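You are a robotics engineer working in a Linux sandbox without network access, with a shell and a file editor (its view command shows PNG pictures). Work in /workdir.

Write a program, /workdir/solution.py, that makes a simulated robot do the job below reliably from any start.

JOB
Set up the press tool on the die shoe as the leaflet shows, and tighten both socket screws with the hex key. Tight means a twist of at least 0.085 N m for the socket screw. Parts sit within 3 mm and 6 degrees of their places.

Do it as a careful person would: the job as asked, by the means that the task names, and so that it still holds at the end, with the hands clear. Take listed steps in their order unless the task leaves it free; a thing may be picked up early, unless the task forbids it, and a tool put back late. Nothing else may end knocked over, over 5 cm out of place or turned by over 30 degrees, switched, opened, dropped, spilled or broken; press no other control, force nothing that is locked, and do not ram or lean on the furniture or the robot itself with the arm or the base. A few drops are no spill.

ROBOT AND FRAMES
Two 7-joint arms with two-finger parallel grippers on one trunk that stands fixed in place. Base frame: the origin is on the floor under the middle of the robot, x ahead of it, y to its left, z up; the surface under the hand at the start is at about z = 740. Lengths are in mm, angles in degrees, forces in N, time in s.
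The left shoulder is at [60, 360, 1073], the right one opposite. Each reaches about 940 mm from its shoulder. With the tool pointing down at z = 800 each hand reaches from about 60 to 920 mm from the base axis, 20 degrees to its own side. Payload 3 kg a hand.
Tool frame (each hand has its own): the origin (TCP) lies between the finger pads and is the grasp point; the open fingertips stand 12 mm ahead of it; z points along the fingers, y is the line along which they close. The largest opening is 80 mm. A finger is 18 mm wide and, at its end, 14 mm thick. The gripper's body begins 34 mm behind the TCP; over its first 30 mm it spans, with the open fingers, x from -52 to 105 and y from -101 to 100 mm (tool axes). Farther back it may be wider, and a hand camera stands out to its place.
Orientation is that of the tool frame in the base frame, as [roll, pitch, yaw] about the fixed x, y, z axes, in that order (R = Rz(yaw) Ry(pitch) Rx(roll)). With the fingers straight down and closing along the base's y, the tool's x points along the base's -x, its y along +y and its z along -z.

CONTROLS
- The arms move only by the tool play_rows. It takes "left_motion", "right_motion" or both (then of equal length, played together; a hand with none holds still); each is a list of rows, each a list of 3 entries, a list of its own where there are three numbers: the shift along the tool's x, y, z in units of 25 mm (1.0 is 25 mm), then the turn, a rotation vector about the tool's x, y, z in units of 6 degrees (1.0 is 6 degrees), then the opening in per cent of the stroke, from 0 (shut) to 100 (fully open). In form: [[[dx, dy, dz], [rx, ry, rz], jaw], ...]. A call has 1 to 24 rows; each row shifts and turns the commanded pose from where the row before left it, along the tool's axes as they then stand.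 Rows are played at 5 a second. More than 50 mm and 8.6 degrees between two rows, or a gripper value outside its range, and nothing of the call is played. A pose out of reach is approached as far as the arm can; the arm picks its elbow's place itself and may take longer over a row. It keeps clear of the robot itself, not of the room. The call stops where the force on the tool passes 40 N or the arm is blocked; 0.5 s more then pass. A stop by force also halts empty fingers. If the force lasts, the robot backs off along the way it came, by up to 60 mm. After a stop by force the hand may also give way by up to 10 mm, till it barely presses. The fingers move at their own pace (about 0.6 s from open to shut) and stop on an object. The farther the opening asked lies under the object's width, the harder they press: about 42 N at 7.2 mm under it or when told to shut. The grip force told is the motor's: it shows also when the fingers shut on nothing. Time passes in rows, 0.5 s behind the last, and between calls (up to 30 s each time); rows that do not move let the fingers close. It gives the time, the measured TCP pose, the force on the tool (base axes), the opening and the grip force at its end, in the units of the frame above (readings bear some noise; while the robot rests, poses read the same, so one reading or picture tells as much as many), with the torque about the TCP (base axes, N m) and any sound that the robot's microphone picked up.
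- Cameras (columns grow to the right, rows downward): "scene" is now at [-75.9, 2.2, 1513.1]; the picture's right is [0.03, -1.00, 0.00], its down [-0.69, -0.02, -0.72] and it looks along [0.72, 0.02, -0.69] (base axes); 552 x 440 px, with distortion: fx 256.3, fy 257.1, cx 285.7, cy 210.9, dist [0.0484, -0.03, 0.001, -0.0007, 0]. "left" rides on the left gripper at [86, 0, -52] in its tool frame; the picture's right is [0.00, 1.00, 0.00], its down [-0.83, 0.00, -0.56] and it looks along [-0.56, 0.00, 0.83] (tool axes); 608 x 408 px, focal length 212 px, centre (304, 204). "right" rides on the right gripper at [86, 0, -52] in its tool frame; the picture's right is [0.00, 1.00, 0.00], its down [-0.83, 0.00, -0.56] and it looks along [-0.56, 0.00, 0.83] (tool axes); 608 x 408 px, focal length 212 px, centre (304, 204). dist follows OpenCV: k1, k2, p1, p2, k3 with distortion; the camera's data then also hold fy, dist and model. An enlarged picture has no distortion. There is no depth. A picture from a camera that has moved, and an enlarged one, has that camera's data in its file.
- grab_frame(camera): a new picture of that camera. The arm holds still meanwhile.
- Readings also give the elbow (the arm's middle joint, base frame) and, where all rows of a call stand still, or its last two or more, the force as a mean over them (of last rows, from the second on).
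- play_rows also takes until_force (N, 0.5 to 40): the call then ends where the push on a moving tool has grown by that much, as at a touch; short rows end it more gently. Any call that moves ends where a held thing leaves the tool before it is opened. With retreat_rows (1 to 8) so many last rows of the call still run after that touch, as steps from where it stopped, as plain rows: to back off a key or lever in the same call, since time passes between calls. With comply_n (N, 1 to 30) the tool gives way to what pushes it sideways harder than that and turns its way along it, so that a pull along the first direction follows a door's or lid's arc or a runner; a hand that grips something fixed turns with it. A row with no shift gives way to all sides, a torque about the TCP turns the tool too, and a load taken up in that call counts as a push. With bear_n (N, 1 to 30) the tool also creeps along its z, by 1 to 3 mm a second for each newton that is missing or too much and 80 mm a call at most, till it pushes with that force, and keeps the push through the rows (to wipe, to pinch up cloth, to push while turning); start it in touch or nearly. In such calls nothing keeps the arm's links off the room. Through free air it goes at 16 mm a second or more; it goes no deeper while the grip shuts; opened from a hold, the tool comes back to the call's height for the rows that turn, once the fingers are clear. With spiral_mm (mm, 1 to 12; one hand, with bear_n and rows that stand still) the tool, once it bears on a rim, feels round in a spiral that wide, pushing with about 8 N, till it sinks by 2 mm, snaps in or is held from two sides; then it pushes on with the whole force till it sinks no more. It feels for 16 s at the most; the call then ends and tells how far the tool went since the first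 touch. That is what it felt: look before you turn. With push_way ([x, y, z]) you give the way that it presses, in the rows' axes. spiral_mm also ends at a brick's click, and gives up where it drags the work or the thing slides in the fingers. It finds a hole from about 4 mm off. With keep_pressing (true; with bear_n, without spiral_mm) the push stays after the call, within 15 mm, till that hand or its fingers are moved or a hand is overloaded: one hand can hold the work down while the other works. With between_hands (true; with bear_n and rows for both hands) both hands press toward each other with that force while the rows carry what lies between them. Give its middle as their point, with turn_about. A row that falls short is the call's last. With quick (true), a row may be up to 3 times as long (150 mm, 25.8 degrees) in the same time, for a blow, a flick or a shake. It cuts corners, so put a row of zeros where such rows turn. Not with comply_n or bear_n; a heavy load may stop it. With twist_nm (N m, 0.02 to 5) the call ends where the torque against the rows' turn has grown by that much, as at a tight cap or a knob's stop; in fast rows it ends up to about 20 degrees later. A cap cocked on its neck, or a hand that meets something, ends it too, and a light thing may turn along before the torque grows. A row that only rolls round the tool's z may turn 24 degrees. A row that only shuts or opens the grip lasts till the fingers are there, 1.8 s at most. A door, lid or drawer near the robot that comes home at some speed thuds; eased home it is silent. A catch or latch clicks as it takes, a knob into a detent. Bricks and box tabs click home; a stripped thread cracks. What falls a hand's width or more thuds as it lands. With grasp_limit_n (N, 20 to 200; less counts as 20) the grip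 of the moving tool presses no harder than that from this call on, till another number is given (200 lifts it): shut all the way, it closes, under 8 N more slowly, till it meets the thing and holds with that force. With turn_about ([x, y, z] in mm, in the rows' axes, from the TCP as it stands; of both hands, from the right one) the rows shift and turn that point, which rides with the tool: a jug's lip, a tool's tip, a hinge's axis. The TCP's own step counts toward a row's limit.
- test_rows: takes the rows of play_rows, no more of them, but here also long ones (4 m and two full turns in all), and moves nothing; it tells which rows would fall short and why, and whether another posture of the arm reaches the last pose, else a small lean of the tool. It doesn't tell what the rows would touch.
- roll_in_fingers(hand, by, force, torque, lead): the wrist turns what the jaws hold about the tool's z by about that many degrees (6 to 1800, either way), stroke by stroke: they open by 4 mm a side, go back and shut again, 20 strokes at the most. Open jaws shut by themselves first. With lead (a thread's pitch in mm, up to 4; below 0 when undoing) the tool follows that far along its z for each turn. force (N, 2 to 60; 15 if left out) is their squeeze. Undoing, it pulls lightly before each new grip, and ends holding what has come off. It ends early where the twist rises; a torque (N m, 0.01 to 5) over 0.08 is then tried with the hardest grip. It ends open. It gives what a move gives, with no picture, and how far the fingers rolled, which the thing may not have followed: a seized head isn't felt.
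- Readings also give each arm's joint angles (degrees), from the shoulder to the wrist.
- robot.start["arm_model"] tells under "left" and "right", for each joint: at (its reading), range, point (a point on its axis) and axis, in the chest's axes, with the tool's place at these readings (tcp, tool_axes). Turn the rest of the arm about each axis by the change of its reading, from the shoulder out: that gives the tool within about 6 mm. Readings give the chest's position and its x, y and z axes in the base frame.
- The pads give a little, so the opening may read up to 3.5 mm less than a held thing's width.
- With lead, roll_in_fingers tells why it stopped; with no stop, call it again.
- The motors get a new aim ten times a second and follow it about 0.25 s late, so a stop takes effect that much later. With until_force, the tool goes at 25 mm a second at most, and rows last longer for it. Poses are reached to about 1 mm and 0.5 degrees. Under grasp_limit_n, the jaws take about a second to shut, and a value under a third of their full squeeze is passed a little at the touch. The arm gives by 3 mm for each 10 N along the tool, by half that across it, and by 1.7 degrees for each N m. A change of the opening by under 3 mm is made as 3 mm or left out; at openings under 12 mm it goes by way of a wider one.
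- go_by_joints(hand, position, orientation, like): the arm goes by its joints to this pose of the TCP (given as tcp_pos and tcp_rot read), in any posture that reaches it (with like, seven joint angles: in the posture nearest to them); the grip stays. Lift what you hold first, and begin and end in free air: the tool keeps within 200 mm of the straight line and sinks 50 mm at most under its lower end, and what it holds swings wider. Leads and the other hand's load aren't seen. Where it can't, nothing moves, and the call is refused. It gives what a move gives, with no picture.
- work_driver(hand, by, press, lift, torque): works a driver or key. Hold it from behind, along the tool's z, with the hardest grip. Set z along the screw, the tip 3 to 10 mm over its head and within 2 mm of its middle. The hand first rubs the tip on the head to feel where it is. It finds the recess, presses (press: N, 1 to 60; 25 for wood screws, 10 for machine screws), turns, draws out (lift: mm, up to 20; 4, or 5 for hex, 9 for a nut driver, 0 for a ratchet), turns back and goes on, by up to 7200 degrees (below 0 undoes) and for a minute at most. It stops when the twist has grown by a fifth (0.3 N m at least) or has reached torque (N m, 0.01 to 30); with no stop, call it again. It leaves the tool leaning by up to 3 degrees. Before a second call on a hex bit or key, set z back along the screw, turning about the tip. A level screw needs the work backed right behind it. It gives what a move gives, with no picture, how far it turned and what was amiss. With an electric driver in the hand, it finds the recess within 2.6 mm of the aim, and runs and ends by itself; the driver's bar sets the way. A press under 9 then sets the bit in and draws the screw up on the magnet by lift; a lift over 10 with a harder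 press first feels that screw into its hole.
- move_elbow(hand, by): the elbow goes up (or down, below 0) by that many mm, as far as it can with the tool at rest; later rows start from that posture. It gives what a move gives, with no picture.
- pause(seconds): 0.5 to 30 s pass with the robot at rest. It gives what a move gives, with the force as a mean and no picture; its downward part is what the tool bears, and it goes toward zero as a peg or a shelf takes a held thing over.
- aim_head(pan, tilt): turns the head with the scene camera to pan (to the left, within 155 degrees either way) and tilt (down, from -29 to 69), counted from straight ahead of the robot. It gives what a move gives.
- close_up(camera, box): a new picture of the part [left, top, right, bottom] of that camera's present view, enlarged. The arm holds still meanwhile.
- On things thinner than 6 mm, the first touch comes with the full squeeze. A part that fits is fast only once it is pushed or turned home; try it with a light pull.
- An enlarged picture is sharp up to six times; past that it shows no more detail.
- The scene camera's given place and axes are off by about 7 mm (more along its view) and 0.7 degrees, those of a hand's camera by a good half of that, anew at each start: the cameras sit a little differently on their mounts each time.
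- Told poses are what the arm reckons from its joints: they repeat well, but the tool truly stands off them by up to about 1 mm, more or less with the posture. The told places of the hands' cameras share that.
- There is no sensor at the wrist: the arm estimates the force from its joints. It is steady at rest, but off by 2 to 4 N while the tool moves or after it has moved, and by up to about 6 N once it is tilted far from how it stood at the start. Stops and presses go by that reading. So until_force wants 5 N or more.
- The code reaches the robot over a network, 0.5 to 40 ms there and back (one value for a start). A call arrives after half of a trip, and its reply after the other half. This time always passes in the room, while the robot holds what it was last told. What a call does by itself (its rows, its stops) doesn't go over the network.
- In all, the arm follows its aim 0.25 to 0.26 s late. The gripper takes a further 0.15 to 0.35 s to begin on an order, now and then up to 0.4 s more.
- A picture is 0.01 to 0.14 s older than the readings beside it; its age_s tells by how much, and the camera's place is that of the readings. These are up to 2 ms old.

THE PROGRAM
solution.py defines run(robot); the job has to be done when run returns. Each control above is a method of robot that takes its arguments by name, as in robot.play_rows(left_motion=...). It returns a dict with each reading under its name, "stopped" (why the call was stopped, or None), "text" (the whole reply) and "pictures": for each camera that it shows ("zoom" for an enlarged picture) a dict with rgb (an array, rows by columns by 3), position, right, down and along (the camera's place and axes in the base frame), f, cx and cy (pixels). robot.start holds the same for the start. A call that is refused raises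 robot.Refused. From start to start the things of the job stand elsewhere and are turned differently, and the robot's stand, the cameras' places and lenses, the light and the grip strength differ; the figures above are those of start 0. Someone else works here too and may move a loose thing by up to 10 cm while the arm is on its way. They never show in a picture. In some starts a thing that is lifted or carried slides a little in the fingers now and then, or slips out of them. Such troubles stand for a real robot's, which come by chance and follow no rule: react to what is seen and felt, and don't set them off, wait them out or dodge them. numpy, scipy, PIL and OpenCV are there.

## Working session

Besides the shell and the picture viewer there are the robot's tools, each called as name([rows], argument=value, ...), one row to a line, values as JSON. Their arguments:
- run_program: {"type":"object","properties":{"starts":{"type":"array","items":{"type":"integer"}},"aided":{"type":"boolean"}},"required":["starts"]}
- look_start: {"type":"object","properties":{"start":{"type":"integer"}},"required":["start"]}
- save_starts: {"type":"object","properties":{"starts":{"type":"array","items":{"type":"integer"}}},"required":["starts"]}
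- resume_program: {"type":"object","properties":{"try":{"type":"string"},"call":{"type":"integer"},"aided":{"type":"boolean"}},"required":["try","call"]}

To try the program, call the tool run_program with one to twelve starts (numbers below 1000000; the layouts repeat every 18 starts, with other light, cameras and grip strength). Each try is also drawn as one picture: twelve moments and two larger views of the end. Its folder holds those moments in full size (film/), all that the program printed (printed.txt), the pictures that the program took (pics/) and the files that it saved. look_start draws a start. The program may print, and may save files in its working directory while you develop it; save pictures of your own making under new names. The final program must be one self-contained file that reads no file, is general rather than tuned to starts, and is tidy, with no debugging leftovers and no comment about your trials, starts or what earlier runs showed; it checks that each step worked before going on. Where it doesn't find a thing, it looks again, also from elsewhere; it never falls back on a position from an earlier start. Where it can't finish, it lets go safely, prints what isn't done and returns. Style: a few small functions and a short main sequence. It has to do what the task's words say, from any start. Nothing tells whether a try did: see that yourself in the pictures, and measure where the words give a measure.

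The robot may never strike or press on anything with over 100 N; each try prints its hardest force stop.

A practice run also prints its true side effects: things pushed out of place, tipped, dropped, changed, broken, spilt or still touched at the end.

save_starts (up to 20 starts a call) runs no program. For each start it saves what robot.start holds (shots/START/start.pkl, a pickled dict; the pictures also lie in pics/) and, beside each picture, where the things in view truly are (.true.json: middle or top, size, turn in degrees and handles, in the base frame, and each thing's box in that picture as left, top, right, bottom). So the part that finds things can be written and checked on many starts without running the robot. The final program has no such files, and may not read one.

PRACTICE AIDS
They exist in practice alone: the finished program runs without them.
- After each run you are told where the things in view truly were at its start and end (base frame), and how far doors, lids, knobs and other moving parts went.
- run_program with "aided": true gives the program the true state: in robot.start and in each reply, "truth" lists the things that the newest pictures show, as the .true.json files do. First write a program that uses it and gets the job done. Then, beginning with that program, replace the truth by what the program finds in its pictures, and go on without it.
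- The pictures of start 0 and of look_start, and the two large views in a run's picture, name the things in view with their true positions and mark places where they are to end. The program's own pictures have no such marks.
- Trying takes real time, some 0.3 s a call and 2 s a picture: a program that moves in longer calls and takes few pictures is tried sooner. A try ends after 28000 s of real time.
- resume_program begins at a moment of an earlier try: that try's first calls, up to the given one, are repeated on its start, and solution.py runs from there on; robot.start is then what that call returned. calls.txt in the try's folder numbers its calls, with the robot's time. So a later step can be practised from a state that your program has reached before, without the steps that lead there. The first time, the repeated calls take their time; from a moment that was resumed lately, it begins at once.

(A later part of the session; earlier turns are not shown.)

View /tmp/m.png

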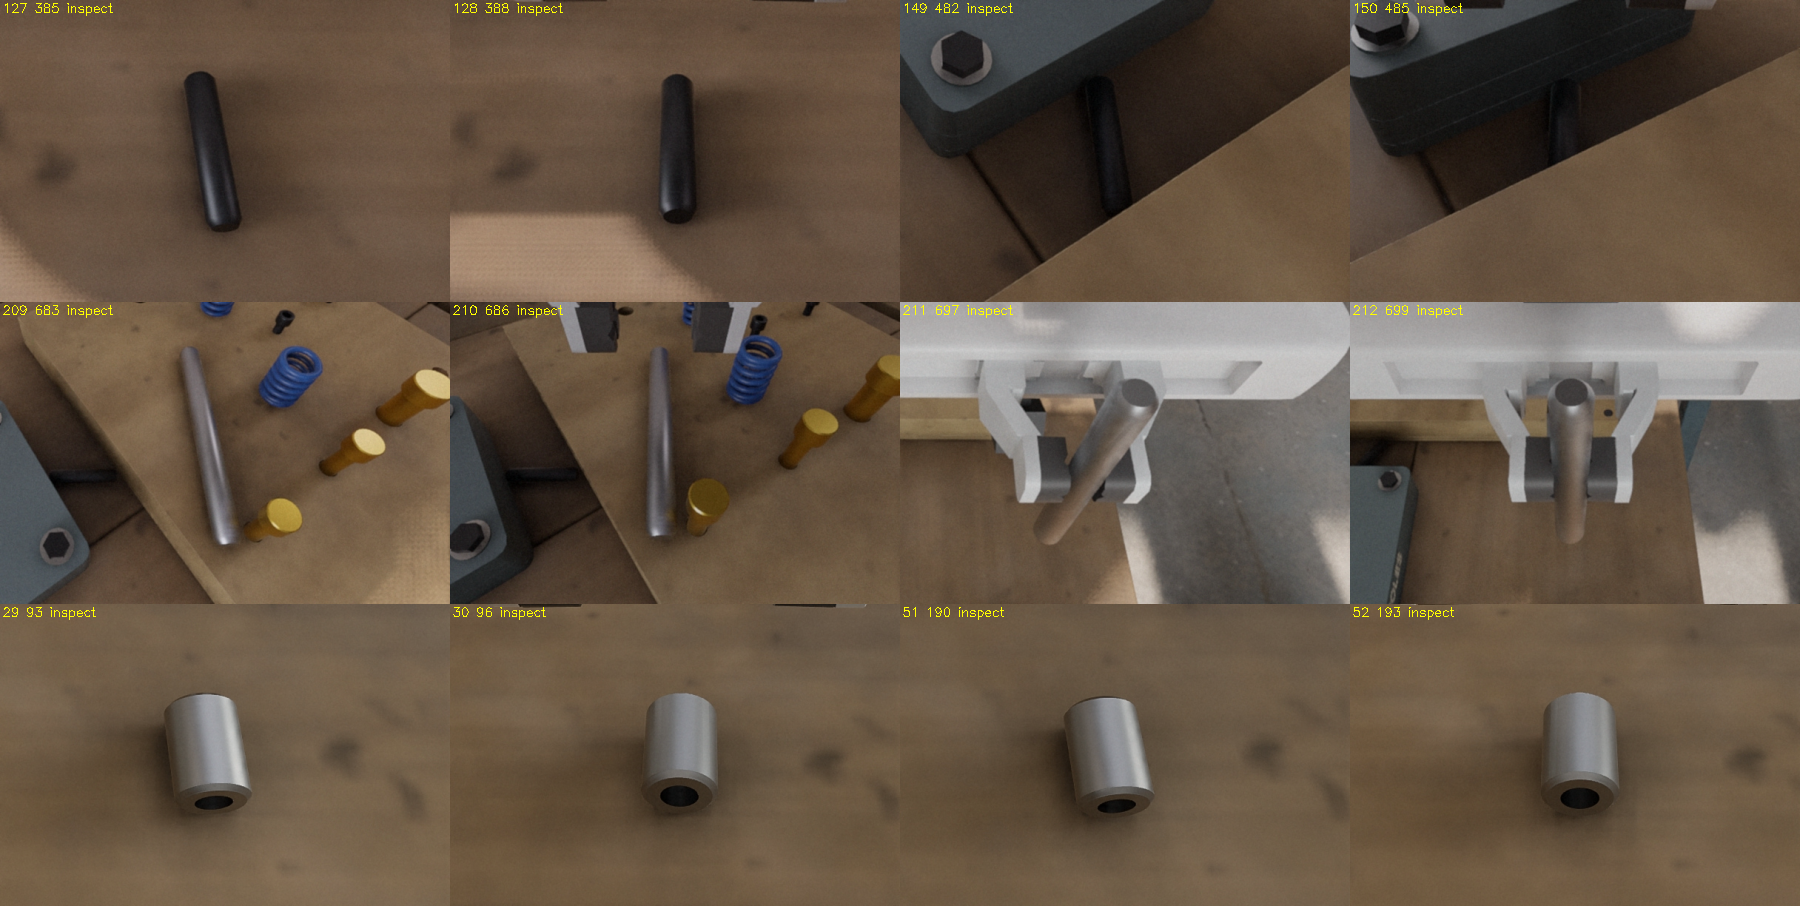

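```bash
cd /workdir; wc -l dev/p1_eye.py dev/p2_arm.py dev/p3_job.py; cat dev/p1_eye.py
```

```text
  278 dev/p1_eye.py
  174 dev/p2_arm.py
  467 dev/p3_job.py
  919 total
"""Sets up the press tool on the die shoe in the leaflet's order and tightens its screws with the hex key.

Lengths are in mm, angles in degrees. A pose is (x, y, z of a thing's middle, yaw, pitch of its long axis).
"""
from collections import namedtuple

import cv2
import numpy as np
from scipy import ndimage
from scipy.optimize import least_squares
from scipy.spatial.transform import Rotation

UP = np.array([0., 0., 1.])
BENCH = 740.
BOARD, SHOE_TOP = BENCH + 26, BENCH + 28    # the tops of the parts board and of the die shoe
CLEAR = BENCH + 142                         # with the TCP this high, the hand passes over everything
SOCKET = 4.6                                # how deep the key goes into a screw head
SURE = .28                                  # the least score of a thing that is really there
# Colours against the picture's median: log red/green, log blue/green, log green.
TINTS = {'wood': (0, 0, 0), 'shade': (0, 0, -.5), 'steel': (-.13, .23, .1), 'black': (-.1, .2, -1.1),
         'blue': (-.41, .58, -.2), 'gold': (0, -.55, .25), 'orange': (.25, -.32, 0), 'red': (.69, .15, -.55)}


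class Trouble(Exception):
    """A step went wrong and can be tried again."""


class Failure(Exception):
    """The job can't be finished."""


def turn(vector):
    return Rotation.from_rotvec(vector, degrees=True).as_matrix()


def down(yaw=0., tilt=0.):
    """The tool's axes with the fingers down and the camera toward -x, tilted camera down, then yawed."""
    return turn([0, 0, yaw]) @ turn([0, -tilt, 0]) @ np.diag([-1., 1., -1.])


def axis_of(pose):
    yaw, pitch = np.radians(pose[..., 3]), np.radians(pose[..., 4])
    return np.stack([np.cos(pitch) * np.cos(yaw), np.cos(pitch) * np.sin(yaw), np.sin(pitch)], -1)


# ---- Outlines: rows of edge point (along, across, facing), its tangent, and the end from which it shows (0: any)

Shape = namedtuple('Shape', 'length width height round grain edges')


def columns(*values):
    return np.stack(np.broadcast_arrays(*values), 1).astype(np.float32)


def circle(radius):
    angles = np.linspace(0, 2 * np.pi, int(2 * radius) * 2 + 4, endpoint=False) + .1
    return radius * np.cos(angles), radius * np.sin(angles), -np.sin(angles), np.cos(angles)


def turned(profile, bore=0):
    """A round part from its profile of (depth under the top, radius)."""
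    length, edges = profile[-1][0], []
    for (d0, r0), (d1, r1) in zip(profile, profile[1:]):
        depths = np.arange(d0 + .75, d1, max(1.5, length / 40))
        radii = np.interp(depths, [d0, d1], [r0, r1])
        edges += [columns(length / 2 - depths, side * radii, 0, 1, side * (r0 - r1) / (d1 - d0), 0, 0)
                  for side in (-1, 1) if d1 - d0 > 1.5]
    rims = {depth: max(r for d, r in profile if d == depth) for depth, _ in profile}
    for depth, radius, outer in [(d, r, True) for d, r in rims.items()] + [(0, bore, False), (length, bore, False)]:
        y, z, ty, tz = circle(radius)
        rim = columns(length / 2 - depth, y, z, 0, ty, tz, np.where((z > 0) & outer, 0, 1 if depth < 2 else -1))
        edges.append(rim[(radius > 0) & ((z > 0) | (depth < 2) | (depth == length))])
    return Shape(length, 2 * max(rims.values()), length, True, 1.4, np.vstack(edges))


def lines(*ends):
    """Straight edges, each given as its two ends and the end of the thing from which it shows."""
    return np.vstack([columns(*np.linspace(a, b, max(14, int(np.ptp([a, b], axis=0).max() / 6))).T, *np.subtract(b, a) / np.linalg.norm(np.subtract(b, a)), end) for a, b, end in ends])


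def plate(length, width, height, holes):
    """The top face of a plate with holes at (along, across, radius)."""
    x, y, z = length / 2, width / 2, height / 2
    edges = [lines(((5 - x, s * y, z), (x - 5, s * y, z), 0), ((s * x, 5 - y, z), (s * x, y - 5, z), 0)) for s in (-1, 1)]
    for along, across, radius in holes:
        x, y, tx, ty = circle(radius)
        edges.append(columns(along + x, across + y, z, tx, ty, 0, 0))
    return Shape(length, width, height, False, 3., np.vstack(edges))


def ring(radius):
    """The rim of a hole."""
    x, y, tx, ty = circle(2 * radius)
    return Shape(2 * radius, 2 * radius, 0, False, .7, columns(x / 2, y / 2, 0, tx, ty, 0, 0))


def above(shape, depth):
    """What shows of an upright round part that stands so deep in a hole."""
    return shape._replace(edges=shape.edges[shape.edges[:, 0] > depth - shape.length / 2])


# ---- Seeing

class View:
    """A picture with its camera."""

    def __init__(self, rgb, pos, axes, f, centre):
        self.rgb, self.pos, self.axes, self.f, self.centre, self.cache = rgb, pos, axes, f, np.array(centre), {}

    def project(self, points):
        q = (np.asarray(points) - self.pos) @ self.axes
        return self.centre + self.f * q[..., :2] / np.maximum(q[..., 2:], 1.)

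    def edges(self, shrink):
        """Each pixel's edge direction as a doubled angle, weighted by how clear the edge is, and a layer of ones."""
        if shrink not in self.cache:
            image = np.log(self.rgb + 20., dtype=np.float32)
            image = cv2.resize(image, None, fx=1 / shrink, fy=1 / shrink, interpolation=cv2.INTER_AREA)
            image = cv2.GaussianBlur(image, (0, 0), .8)
            slope = (cv2.Sobel(image, -1, 1, 0) + 1j * cv2.Sobel(image, -1, 0, 1)) / 8
            field = (slope ** 2).sum(2) / (ndimage.maximum_filter((abs(slope) ** 2).sum(2), 3) + .04 ** 2)
            self.cache[shrink] = np.dstack([field.real, field.imag, np.ones(field.shape)]).astype(np.float32)
        return self.cache[shrink]

    def mask(self, tints):
        """The pixels that have one of the tints, and a layer of ones."""
        if 'labels' not in self.cache:
            image = (cv2.GaussianBlur(self.rgb, (0, 0), .8) + 8.) / (np.median(self.rgb, (0, 1)) + 8.)
            red, green, blue = np.log(image, dtype=np.float32).transpose(2, 0, 1)
            gaps = [(red - green - r) ** 2 + (blue - green - b) ** 2 + .09 * (green - g) ** 2 for r, b, g in TINTS.values()]
            self.cache['labels'] = np.argmin(gaps, 0)
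        mask = np.isin(self.cache['labels'], [list(TINTS).index(tint) for tint in tints.split()])
        return np.dstack([mask, np.ones(mask.shape)]).astype(np.float32)


def lookup(image, pixels):
    return cv2.remap(image, (pixels - .5).astype(np.float32), None, cv2.INTER_LINEAR)


def score(views, shape, poses, grain):
    """How well the outline lies on the pictures' edges at each of the poses, from 0 to 1."""
    if len(poses) > 2000:
        return np.concatenate([score(views, shape, poses[i:i + 2000], grain) for i in range(0, len(poses), 2000)])
    total = seen = wanted = 0
    along, edges = axis_of(poses), shape.edges[::int(np.ceil(grain))]
    for view in views:
        eye = view.pos - poses[:, :3]
        across = np.cross(eye if shape.round else UP, along)
        across /= np.linalg.norm(across, axis=1, keepdims=True) + 1e-9
        frame = (np.stack([along, across, np.cross(along, across)], 1) @ view.axes).astype(np.float32)
        points = edges[:, :3] @ frame - (eye @ view.axes).astype(np.float32)[:, None]
        tangents = edges[:, 3:6] @ frame
        rays = points[..., :2] / np.maximum(points[..., 2:], 1)
        tx, ty = (tangents[..., i] - rays[..., i] * tangents[..., 2] for i in (0, 1))
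        shrink = 2 ** max(0, round(2 * np.log2(grain * view.f / np.linalg.norm(eye, axis=1).mean())) / 2)
        field = lookup(view.edges(shrink), (rays * view.f + view.centre) / shrink)
        match = (field[..., 0] * (ty * ty - tx * tx) - field[..., 1] * 2 * tx * ty) / (tx * tx + ty * ty + 1e-9)
        shown = edges[:, 6] * (eye * along).sum(1, keepdims=True) >= 0
        total, seen, wanted = total + (match * shown).sum(1), seen + (field[..., 2] * shown).sum(1), wanted + shown.sum(1)
    return total / np.maximum(seen, .6 * wanted)


def fit(views, shape, guess, spans, fine=.15):
    """The best pose within the spans round a guess, searched from coarse to fine, and its score."""
    random = np.random.default_rng(0)
    spans = np.array(spans, float)
    per_mm = np.r_[1, 1, 1, [115 / shape.length] * 2] * (spans > 0)
    count = int(np.clip(np.prod(2 * spans[spans > 0] / per_mm[spans > 0] / shape.grain + 1), 200, 100000))
    poses = guess + random.uniform(-1, 1, (count, 5)) * spans
    for step in np.geomspace(shape.grain, fine / 4, 10):
        scores = score(views, shape, poses, max(step, fine))
        best = poses[np.argsort(-scores)[:12]]
        poses = np.vstack([best, np.repeat(best, 4 * np.count_nonzero(spans), 0)])
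        poses[12:] += random.normal(0, .7 * step, poses[12:].shape) * per_mm
    return best[0], scores.max()


def fit_lying(views, shape, guess, spans, fine=.15):
    """As fit, either end up. The score also asks for both sides and the ends, which a mere straight edge lacks."""
    guesses = guess, guess * [1, 1, 1, 1, -1] + [0, 0, 0, 180, 0]
    pose, match = max((fit(views, shape, guess, spans, fine) for guess in guesses), key=lambda result: result[1])
    if not shape.round:
        return pose, match
    side = np.sign(shape.edges[:, 1]) * shape.edges[:, 3]
    return pose, .6 * (match + min(score(views, shape._replace(edges=shape.edges[side == s]), pose[None], 2 * fine)[0] for s in (-1, 0, 1)))


def tinted(views, tints, points):
    """The share of the views that show one of the tints at each point of a grid."""
    hits = sum(lookup(view.mask(tints), view.project(points)) for view in views)
    return hits[..., 0] / np.maximum(hits[..., 1], 2)


class Ground:
    """How high things stand on the bench, from blocks given as (x, y, top, yaw, length, width)."""

    def __init__(self, blocks):
        self.heights = np.full((1600, 1300), BENCH, np.float32)
        for x, y, top, yaw, length, width in sorted(blocks, key=lambda block: block[2]):
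            cv2.fillConvexPoly(self.heights, np.int32(cv2.boxPoints(((x, y + 800), (length, width), yaw))), top)

    def at(self, points):
        return self.heights[(points[..., 1] + 800).astype(int), points[..., 0].astype(int)]

    def around(self, centre, half, step):
        """A grid of points on the ground."""
        grid = np.dstack(np.meshgrid(*(np.arange(c - h, c + h, step) for c, h in zip(centre, half))))
        return np.dstack([grid, self.at(grid)])

    def resting(self, places, yaw, length):
        """The poses of a straight line that lies with its middle over each of the places, flat or propped."""
        along = np.linspace(-.5, .5, 14) * length
        heights = self.at(places[:, None] + np.outer(along, turn([0, 0, yaw])[:, 0]))
        slopes = (heights[:, None, 7:] - heights[:, :7, None]) / (along[7:] - along[:7, None])
        middles = (heights[:, :7, None] - slopes * along[:7, None]).reshape(-1, 49)
        slope = slopes.reshape(-1, 49)[np.arange(len(places)), middles.argmax(1)]
        return columns(*places[:, :2].T, middles.max(1), yaw, np.degrees(np.arctan(slope)))


def search(views, tints, shape, ground, area, pitch, lift):
    """The best few poses, with their scores, at the places that have about the right colour, so far over the ground."""
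    step, height = shape.grain, shape.width if shape.round and not pitch else shape.height
    grid = ground.around(*area, step)
    places = grid[ndimage.gaussian_filter(tinted(views, tints, grid + (lift + height) * UP), shape.width / step / 4) > .12]
    poses = columns(*places.T, 0, 90) if pitch else np.vstack(
        [ground.resting(places, yaw, 1 if lift else shape.length) for yaw in np.arange(0, 180, step * 115 / shape.length)])
    poses[:, 2] += lift + height / 2
    scores, found = score(views, shape, poses, step) if len(poses) else [], []
    while len(found) < 4 and len(poses):
        guess = poses[scores.argmax()]
        found.append(fit(views, shape, guess, [2, 2, 2, 0, 0], .4) if pitch else fit_lying(views, shape, guess, [2, 2, 1.5 * step, 3, 3], .4))
        apart = np.linalg.norm(poses[:, :2] - guess[:2], axis=1) > max(shape.width, 0 if pitch else shape.length / 2)
        poses, scores = poses[apart], scores[apart]
    return found


# ---- The parts. hold: how much of the top the fingers take; sunk: how deep it stands in its holder; mouth and foot:
# the heights over the shoe where its foot meets its guide and where it ends; hole: that guide's radius

class Part(namedtuple('Part', 'name tints shape hold sunk mouth foot hole')):
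    __eq__, __hash__ = object.__eq__, object.__hash__


SMALL_BUTTON = Part('small die button', 'steel black', turned([(0, 7.3), (1.25, 8.5), (24, 8.5)], 4.1), 7.5, 0, 0, -14, 8.7)
LARGE_BUTTON = Part('large die button', 'steel black', turned([(0, 9.8), (1.25, 11), (24, 11)], 6.6), 7.5, 0, 0, -14, 11.2)
PIN = Part('gauge pin', 'black', turned([(0, 3), (2, 4), (38, 4)]), 12, 21, 0, -14, 4.2)
PILLAR = Part('guide pillar', 'steel', turned([(0, 4.2), (3.3, 6), (110, 6)]), 18, 21, 0, -23, 6.15)
SPRING = Part('die spring', 'blue', turned([(0, 10.5), (29.7, 10.5)], 7.4), 9, 0, 87, 15, 0)
SMALL_PUNCH = Part('small punch', 'gold', turned([(0, 6.5), (9, 6.5), (9, 4), (52, 4)]), 8, 21, 55.4, 12.4, 4.3)
LARGE_PUNCH = Part('large punch', 'gold', turned([(0, 9), (9, 9), (9, 6.3), (52, 6.3)]), 8, 21, 55.4, 12.4, 6.8)
SCREW = Part('socket screw', 'black', turned([(0, 4.85), (6, 4.85), (6, 3), (30, 3)], 2.7), 7, 15, 71, 54.5, 3.3)
GUIDE_HOLES = [(58, 0, 6.8), (-58, 0, 6.8)]
PUNCH_HOLES = [(26, 0, 4.3), (0, 0, 6.8), (-26, 0, 4.3)]
STRIPPER = Part('stripper plate', 'gold', plate(148, 44, 5, GUIDE_HOLES + PUNCH_HOLES), 7, 0, 87, 10, 0)
PUNCH_PLATE = Part('punch plate', 'steel', plate(148, 44, 10, GUIDE_HOLES + PUNCH_HOLES + [(41, 0, 2.7), (-41, 0, 2.7)]), 12, 0, 87, 45.4, 0)
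SHANK_PLATE = Part('shank plate', 'red', plate(148, 44, 7, GUIDE_HOLES + [(41, 0, 3.3), (-41, 0, 3.3)]), 9, 0, 87, 64.4, 0)
BUTTONS = SMALL_BUTTON, LARGE_BUTTON
PLATES = STRIPPER, PUNCH_PLATE, SHANK_PLATE
HANDLE = Part('hex key', 'orange gold', Shape(70, 16, 16, False, 1.4, np.vstack([lines(
    ((-28, 8 * s, 5.5), (28, 8 * s, 5.5), 0), ((-33.7 * s, -4, 7.75), (-33.7 * s, 4, 7.75), s),
    ((34.5 * s, -4, -7), (34.5 * s, 4, -7), s)) for s in (-1, 1)])), 17, 0, 0, 0, 3)
# The key when it lies on its side, from the middle of its handle along its shaft.
FALLEN_KEY = HANDLE._replace(shape=Shape(190, 5.8, 16, False, 1.4, np.vstack([lines(
    ((8 * s, -28, 5.5), (8 * s, 28, 5.5), 0), ((-12, 2.85 * s, 0), (-50, 2.85 * s, 0), 0),
    ((-52, 2.85 * s, 0), (-90, 2.85 * s, 0), 0)) for s in (-1, 1)])))
# The held key from its tip: the end of the shaft, and the far edge of the handle, which tells how low it hangs.
KEY_TIP = Shape(95, 5.8, 95, True, .6, np.vstack([lines(
    ((0, 0, 1.3), (0, 1.3 * s, 1.3), 0), ((0, 1.5 * s, 0), (2, 2.85 * s, 0), 0), ((2, 2.85 * s, 0), (12, 2.85 * s, 0), 0),
    ((102.75, 0, -33.7), (102.75, 4 * s, -33.7), 0)) for s in (-1, 1)]))
SHOE_HOLES = np.array([(58, 0, 6.15), (26, 0, 8.7), (0, 0, 11.2), (-26, 0, 8.7), (-58, 0, 6.15), (45, -40, 4.2), (-45, -40, 4.2)])
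SHOE = plate(200, 120, 0, SHOE_HOLES)
# What is fixed round the shoe, as (x, y, top, length along y, width): itself, the two boards, the leaflet, the plates' rests.
FIXED = [(0, 0, SHOE_TOP, 200, 120), (-38, -250, BOARD, 220, 294), (-38, 240, BENCH + 10, 176, 244), (215, 0, BENCH + 230, 320, 30),
         *((x, 240, BENCH + 22, 110, 26) for x in (-120, -35, 50))]
TAPS = np.array([(0, 0), (1, 0), (-1, 0), (0, .8), (0, -.8), (2, 0), (-2, 0), (1.2, .9), (-1.2, -.9), (1.2, -.9), (-1.2, .9)])
PLAN = [(SMALL_BUTTON, 0, 26), (SMALL_BUTTON, 0, -26), (LARGE_BUTTON, 0, 0), (PIN, 40, 45), (PIN, 40, -45),
        (PILLAR, 0, 58), (PILLAR, 0, -58), (STRIPPER, 0, 0), (SPRING, 0, 58), (SPRING, 0, -58), (PUNCH_PLATE, 0, 0),
        (SMALL_PUNCH, 0, 26), (SMALL_PUNCH, 0, -26), (LARGE_PUNCH, 0, 0), (SHANK_PLATE, 0, 0), (SCREW, 0, 41), (SCREW, 0, -41)]
```

```bash
cd /workdir; cat dev/p2_arm.py; cat dev/wrap.py; cat dev/mk.sh; cat dev/h1.py; cat dev/t17.py
```

```text
# ---- Moving

class Arm:
    """An arm with its hand camera. Moves are given for its tip: the TCP, or the foot of what it holds."""

    def __init__(self, robot, side):
        self.robot, self.side, self.sign = robot, side, 1 if side == 'left' else -1
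        self.mount, self.twist = np.array([86.4, 0., -52.]), np.eye(3)
        self.tip, self.tilt, self.held, self.shoe = np.zeros(3), 0., 0., None
        self.read(robot.start)
        self.jaw = min(80., self.width)

    def read(self, reply):
        self.pos = np.array(reply[self.side + '_tcp_pos'], float)
        self.rot = Rotation.from_euler('xyz', reply[self.side + '_tcp_rot'], degrees=True).as_matrix()
        self.width, self.torque = reply[self.side + '_gripper_width'], reply[self.side + '_ft_torque'][2]
        self.joints = np.array(reply[self.side + '_joint angles'])
        self.yaw = self.wrap(np.degrees(np.arctan2(-self.rot[0, 1], self.rot[1, 1])))

    @property
    def point(self):
        return self.pos + self.rot @ self.tip

    def wrap(self, yaw):
        """The same yaw, as near as can be to the middle of the wrist's range."""
        return (yaw + 45 * self.sign + 180) % 360 - 180 - 45 * self.sign

    def turns_to(self, yaw):
        return abs(self.wrap(yaw) + 45 * self.sign) <= 140

    def outward(self, point):
        return np.r_[point[:2] - [60, 360 * self.sign], 0]

    def lean(self, point, below=0.):
        """How far the tool has to lean outward for a tip, so far below the TCP, to reach the point."""
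        length = 210 + below
        reach = np.sqrt(719 ** 2 - (point[2] + length - 1073) ** 2) + 85
        return np.degrees(np.clip((np.linalg.norm(self.outward(point)) - reach) / length, 0, .7))

    def site(self, x, y, z):
        """A point given from the middle of the shoe's top, as this arm has measured the shoe."""
        return self.shoe[:3] + turn([0, 0, self.shoe[3] - 90]) @ [x, y, z]

    def play(self, rows, **options):
        """Plays the rows and tells whether they ran to their end."""
        rows = [[list(np.divide(shift, 25)), list(np.divide(spin, 6)), self.jaw / .8] for shift, spin in rows]
        for i in range(0, len(rows), 24):
            reply = self.robot.play_rows(**{self.side + '_motion': rows[i:i + 24]}, **options)
            self.read(reply)
            if self.width < self.held - 3:
                self.held, self.tip = 0., np.zeros(3)
                raise Trouble('it slipped out of the fingers')
            if reply['stopped']:
                return False
        return True

    def stay(self, count, **options):
        return self.play([(0 * UP, 0 * UP)] * count, **options)

    def rows(self, goal, yaw, tilt, step):
        out = self.outward(goal)
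        lean = np.cross(out, UP) / np.linalg.norm(out) * self.lean(goal, self.tip[2]) * (tilt == 0)
        first = np.r_[self.yaw, self.tilt, Rotation.from_matrix(self.rot @ down(self.yaw, self.tilt).T).as_rotvec(degrees=True)]
        change, way = np.r_[yaw, tilt, lean] - first, goal - self.point
        count = int(max(1, np.ceil(np.linalg.norm(way) / step), np.ceil(np.linalg.norm(change) / 6.5)))
        pos, rot, rows = self.pos, self.rot, []
        for share in np.arange(1, count + 1) / count:
            angles = first + change * share
            aim = turn(angles[2:]) @ down(*angles[:2])
            shift = np.round(rot.T @ (self.point + way * share - aim @ self.tip - pos), 1)
            spin = np.round(Rotation.from_matrix(rot.T @ aim).as_rotvec(degrees=True), 1)
            pos, rot = pos + rot @ shift, rot @ turn(spin)
            rows.append((shift, spin))
        return rows

    def move(self, goal, yaw=None, tilt=0., step=35.):
        """Goes straight to the goal through free air."""
        goal, yaw = np.array(goal, float), self.yaw if yaw is None else self.wrap(yaw)
        for _ in range(3):
            rows = self.rows(goal, yaw, tilt, step) + [(0 * UP, 0 * UP)]
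            self.tilt = tilt
            if not self.play(rows) or np.linalg.norm(self.point - goal) < 1.5:
                break
        if np.linalg.norm(self.point - goal) > 10:
            raise Trouble(f'the {self.side} arm did not get to {goal.round()}')

    def lower(self, goal, force=6., step=5.):
        """Goes slowly toward the goal till it touches, and tells how far above the goal it ended."""
        self.play(self.rows(np.array(goal, float), self.yaw, self.tilt, step), until_force=force)
        return self.point[2] - goal[2]

    def unwind(self):
        """Brings the joints back to an easy posture at the same pose if the shoulder has wound up."""
        out = self.outward(self.pos)
        bearing = -self.sign * np.degrees(np.arctan2(out[1], out[0]))
        if abs(self.joints[0] - bearing) > 75 and not self.held:
            note('unwind', self.joints)
            self.rise(CLEAR + 170)
            orientation = Rotation.from_matrix(self.rot).as_euler('xyz', degrees=True)
            like = [bearing, 20, 0, 110, 0, 60, bearing + self.sign * self.yaw]
            self.read(self.robot.go_by_joints(hand=self.side, position=list(self.pos), orientation=list(orientation), like=like))
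            note('unwound', self.joints)

    def rise(self, height, step=35.):
        if self.point[2] < height - 2:
            self.move([*self.point[:2], height], tilt=self.tilt, step=step)

    def travel(self, goal, yaw, height, step=35.):
        """Goes up to the height, across, and on to the goal."""
        self.rise(height, step)
        self.move([*goal[:2], max(height, goal[2])], yaw, step=step)
        if goal[2] < height:
            self.move(goal, yaw, step=step)

    def grip(self, opening):
        self.jaw, self.held = float(opening), 0.
        if opening:
            self.tip = np.zeros(3)
        self.stay(2)

    def look(self, centre=None, half=20.):
        """A picture of the box round the centre, or the whole picture."""
        lens = np.array([[0., 1., 0.], [-.8266, 0., -.5628], [-.5628, 0., .8266]]).T
        camera = View(None, self.pos + self.rot @ self.mount, self.rot @ lens @ self.twist, 212., [304, 204])
        box = [0, 0, 608, 408]
        if centre is not None:
            corners = np.clip(camera.project(centre + half * (np.indices((2, 2, 2)).reshape(3, -1).T * 2 - 1)), 0, box[2:])
            box = np.r_[np.floor(corners.min(0)), np.ceil(corners.max(0))] if np.ptp(corners, axis=0).min() > 15 else box
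        picture = self.robot.close_up(camera=self.side, box=[int(b) for b in box])['pictures']['zoom']
        axes = np.stack([picture['right'], picture['down'], picture['along']], 1)
        return View(picture['rgb'], camera.pos, axes @ self.twist, picture['f'], [picture['cx'], picture['cy']])

    def in_hand(self, view):
        """The view as from a hand that points straight down at the origin, as it stands now."""
        level = down() @ self.rot.T
        return [View(view.rgb, level @ (view.pos - self.pos), level @ view.axes, view.f, view.centre)]


def calibrate(arm, shoe):
    """Measures the shoe, and how the hand camera sits on its mount, from five sides."""
    shots = []
    for x, y, z, yaw in (-20, 40, 150, 0), (0, 0, 110, -70), (10, -30, 80, 0), (-35, 0, 130, 90), (20, 0, 70, 90):
        arm.move(shoe[:3] + [x, -y * arm.sign, z], -yaw * arm.sign)
        shots.append((arm.look(shoe[:3] + [15, 0, 0], np.array([35, 72, 0])), arm.rot))

    def views(x):
        return [View(v.rgb, v.pos + rot @ x[:3], v.axes @ turn(x[3:6]), v.f, v.centre) for v, rot in shots]

    def holes(pose):
        return pose[:3] + (SHOE_HOLES * [1, 1, 0]) @ turn([0, 0, pose[3]]).T

    def misses(x):
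        return np.ravel([(v.project(holes(x[6:])) - pixels) * 150 / v.f for v, pixels in zip(views(x), seen)])

    pattern = SHOE._replace(grain=1.4, edges=SHOE.edges[abs(SHOE.edges[:, :2] / [70, 50]).max(1) < 1])
    x = np.r_[np.zeros(6), shoe[:4]]
    for span in 14, 3, 1:
        seen = [v.project(holes(fit([v], pattern, np.r_[x[6:], 0], [span, span, span / 2, 1, 0])[0])) for v in views(x)]
        x = least_squares(lambda x: np.r_[misses(x), 3 * (x[8] - shoe[2])], x, loss='soft_l1', f_scale=.3).x
    if misses(x).std() > .6:
        raise Trouble(f'the {arm.side} camera could not measure the shoe')
    arm.mount, arm.twist, arm.shoe = arm.mount + x[:3], arm.twist @ turn(x[3:6]), x[6:]
    note('cal', arm.side, x, misses(x).std())


def clearance(tcp, yaw, opening, points):
    """The least gap between the hand and the ground's points."""
    # Fingers, body and camera as boxes: from x, to x, half width, height of the underside over the TCP.
    back, front, side, under = np.array([[-9, 9, opening / 2 + 15, -12], [-11, 11, opening / 2 + 27, 10], [-25, 25, 103, 33],
                                         [-52, -25, 17, 45], [70, 112, 15, 30], [25, 85, 8, 66]]).T
    x, y, z = ((points - tcp) @ down(yaw)).T[:, :, None]
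    return np.max([back - x, x - front, abs(y) - side, z + under], 0).min(initial=99)


# ==== dev wrapper
import pickle, contextlib, sys, time, traceback
np.set_printoptions(precision=2, suppress=True, linewidth=200)
G = dict(wall={}, t0=time.time(), calls=0, t=0, views=[], states={}, truth=[], last=None)
def note(*a): print('  ', G['calls'], *a, flush=True)
class Spy:
    def __init__(s, r): s.r = r; s.start = r.start; s.Refused = r.Refused
    def __getattr__(s, k):
        def f(**kw):
            t0 = time.time(); rep = getattr(s.r, k)(**kw); G['wall'][k] = G['wall'].get(k, 0) + time.time() - t0; G['calls'] += 1; G['t'] = rep.get('t', G['t']); G['last'] = rep
            if k == 'close_up': G['truth'] = rep.get('truth', [])
            if rep.get('stopped') and not {'until_force', 'twist_nm'} & set(kw) or 'spiral_mm' in kw: note('STOP', str(rep['stopped'])[:150], rep['text'].split('head pan')[1].split('\n', 1)[1:] if 'spiral_mm' in kw else '')
            for side in 'left', 'right':
                q = rep.get(side + '_joint angles')
                if q and int(q[0] / 45) != G.get(side, 0): G[side] = int(q[0] / 45); note('q', side, q, rep[side + '_tcp_pos'])
            if 'out of reach' in rep.get('text', ''): note('SHORT', rep['text'].split('out of reach')[1][:150].split('\n')[0])
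            return rep
        return f
_look = Arm.look
def look(s, *a):
    v = _look(s, *a); tag = sys._getframe(1).f_code.co_name
    G['views'].append(dict(rgb=cv2.imencode('.jpg', v.rgb, [1, 97, cv2.IMWRITE_JPEG_SAMPLING_FACTOR, cv2.IMWRITE_JPEG_SAMPLING_FACTOR_444])[1], pos=v.pos, axes=v.axes, f=v.f, centre=v.centre,
        tag='%d %s' % (G['calls'], tag), tp=s.pos, tR=s.rot, truth=G['truth'], tip=s.tip, side=s.side))
    if s.held and G['truth']:
        t = min(G['truth'], key=lambda t: np.linalg.norm(t['centre'] - s.pos)); note('TRUE in hand', t['name'], (s.rot.T @ (t['centre'] - s.pos)).round(1), t['tilt'], 'w', s.width)
    return v
Arm.look = look
ALL = {p.name: p for p in list(globals().values())[::-1] if isinstance(p, Part)}
def snap(c):
    G['states'][G['calls']] = dict(arms=[{k: v for k, v in a.__dict__.items() if k != 'robot'} for a in c.arms],
        things=[(t.part.name, t.pose, t.score) for t in c.things], built=[(t.part.name, t.pose, t.score) for t in c.built])
def restore(robot, run, call):
    st = pickle.load(open('/workdir/runs/%s/log.pkl' % run, 'rb'))[-1]['states'][call]; c = Cell(robot); G['calls'] = call; G['last'] = robot.start
    for a, d in zip(c.arms, st['arms']): a.__dict__.update(d)
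    c.things, c.built = ([Thing(ALL[n], p, s) for n, p, s in st[k]] for k in ('things', 'built'))
    return c
def step(f):
    def g(c, *a):
        snap(c); print('==', G['calls'], 't', G['t'], a and (a[0].name, *a[1:]), flush=True); return f(c, *a)
    return g
Cell.install, Cell.tighten = step(Cell.install), step(Cell.tighten)
job = run
def run(robot):
    with open('log.txt', 'w') as f, contextlib.redirect_stdout(f):
        try: job(Spy(robot))
        except Exception: traceback.print_exc(file=f)
        finally: print('END', G['calls'], G['t'], {k: int(v) for k, v in G['wall'].items()}, int(time.time() - G['t0'])); pickle.dump(G['views'] + [dict(states=G['states'])], open('log.pkl', 'wb'))
    print(''.join(l for l in open('log.txt') if l[0] not in ' =')[:1500], end='')
#!/bin/bash
# mk.sh [test snippet]: builds the logging version
cd /workdir; cat dev/p1_eye.py dev/p2_arm.py dev/p3_job.py dev/wrap.py $1 > solution.py; python3 -c "import solution"
# ==== drop harness
import zlib
D = dict(left=0, n=None, rng=None, cap=10**9, name='')
_take, _play, _survey = Cell.take, Arm.play, Cell.survey
def take(c, arm, thing, grasps):
    _take(c, arm, thing, grasps)
    if D['left'] and D['n'] is None and not thing.lying: D['n'] = int(D['rng'].integers(3, 22))
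def play(s, rows, **o):
    if G['calls'] > D['cap']: D['cap'] = 10**9; raise Failure('HARNESS cap')
    if s.held and D['n'] is not None and not o:
        if len(rows) > D['n']:
            k, D['n'] = D['n'], None; D['left'] -= 1
            rows = (rows + [(0 * UP, 0 * UP)] * 3)[:k + 3]
            rows = [[list(np.divide(a, 25)), list(np.divide(b, 6)), 0 if i < k else min(100, (s.held + 12) / .8)] for i, (a, b) in enumerate(rows)][-24:]
            s.read(s.robot.play_rows(**{s.side + '_motion': rows})); note('DROP', s.point)
            s.held, s.tip = 0., np.zeros(3); raise Trouble('HARNESS drop')
        D['n'] -= len(rows)
    if not s.held: D['n'] = None
    return _play(s, rows, **o)
def survey(c, centre, fallen=None):
    n = len(G['views']); _survey(c, centre, fallen)
    if fallen: note('TRUTH', {(*t['centre'], t['yaw'], t['tilt']) for v in G['views'][n:] for t in v['truth'] if t['name'] == fallen.name})
Cell.take, Arm.play, Cell.survey = take, play, survey
def steps(c, drops, last=17):
    D['rng'] = np.random.default_rng(zlib.crc32(c.right.shoe.tobytes()) + SEED)
    for step in PLAN[len(c.built):last]:
        D['left'] = drops(step[0]); D['cap'] = G['calls'] + 60 + 130 * D['left']
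        try: c.install(*step)
        except (Failure, Trouble) as e:
            print('FAILED', step[0].name, e); D['cap'] = 10**9; c.let_go(); c.lost = None
            if step[0] in (PILLAR, SPRING, PUNCH_PLATE, SHANK_PLATE): return
            c.built.append(Thing(step[0], np.array([0, 0, 0, 0, 90.]), 0))
SEED = 0
# ==== drop harness
import zlib
D = dict(left=0, n=None, rng=None, cap=10**9, name='')
_take, _play, _survey = Cell.take, Arm.play, Cell.survey
def take(c, arm, thing, grasps):
    _take(c, arm, thing, grasps)
    if D['left'] and D['n'] is None and not thing.lying: D['n'] = int(D['rng'].integers(3, 22))
def play(s, rows, **o):
    if G['calls'] > D['cap']: D['cap'] = 10**9; raise Failure('HARNESS cap')
    if s.held and D['n'] is not None and not o:
        if len(rows) > D['n']:
            k, D['n'] = D['n'], None; D['left'] -= 1
            rows = (rows + [(0 * UP, 0 * UP)] * 3)[:k + 3]
            rows = [[list(np.divide(a, 25)), list(np.divide(b, 6)), 0 if i < k else min(100, (s.held + 12) / .8)] for i, (a, b) in enumerate(rows)][-24:]
            s.read(s.robot.play_rows(**{s.side + '_motion': rows})); note('DROP', s.point)
            s.held, s.tip = 0., np.zeros(3); raise Trouble('HARNESS drop')
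        D['n'] -= len(rows)
    if not s.held: D['n'] = None
    return _play(s, rows, **o)
def survey(c, centre, fallen=None):
    n = len(G['views']); _survey(c, centre, fallen)
    if fallen: note('TRUTH', {(*t['centre'], t['yaw'], t['tilt']) for v in G['views'][n:] for t in v['truth'] if t['name'] == fallen.name})
Cell.take, Arm.play, Cell.survey = take, play, survey
def steps(c, drops, last=17):
    D['rng'] = np.random.default_rng(zlib.crc32(c.right.shoe.tobytes()) + SEED)
    for step in PLAN[len(c.built):last]:
        D['left'] = drops(step[0]); D['cap'] = G['calls'] + 60 + 130 * D['left']
        try: c.install(*step)
        except (Failure, Trouble) as e:
            print('FAILED', step[0].name, e); D['cap'] = 10**9; c.let_go(); c.lost = None
            if step[0] in (PILLAR, SPRING, PUNCH_PLATE, SHANK_PLATE): return
            c.built.append(Thing(step[0], np.array([0, 0, 0, 0, 90.]), 0))
SEED = 0
def job(robot):
    c = Cell(robot); c.find_shoe(); steps(c, lambda p: 1)
```

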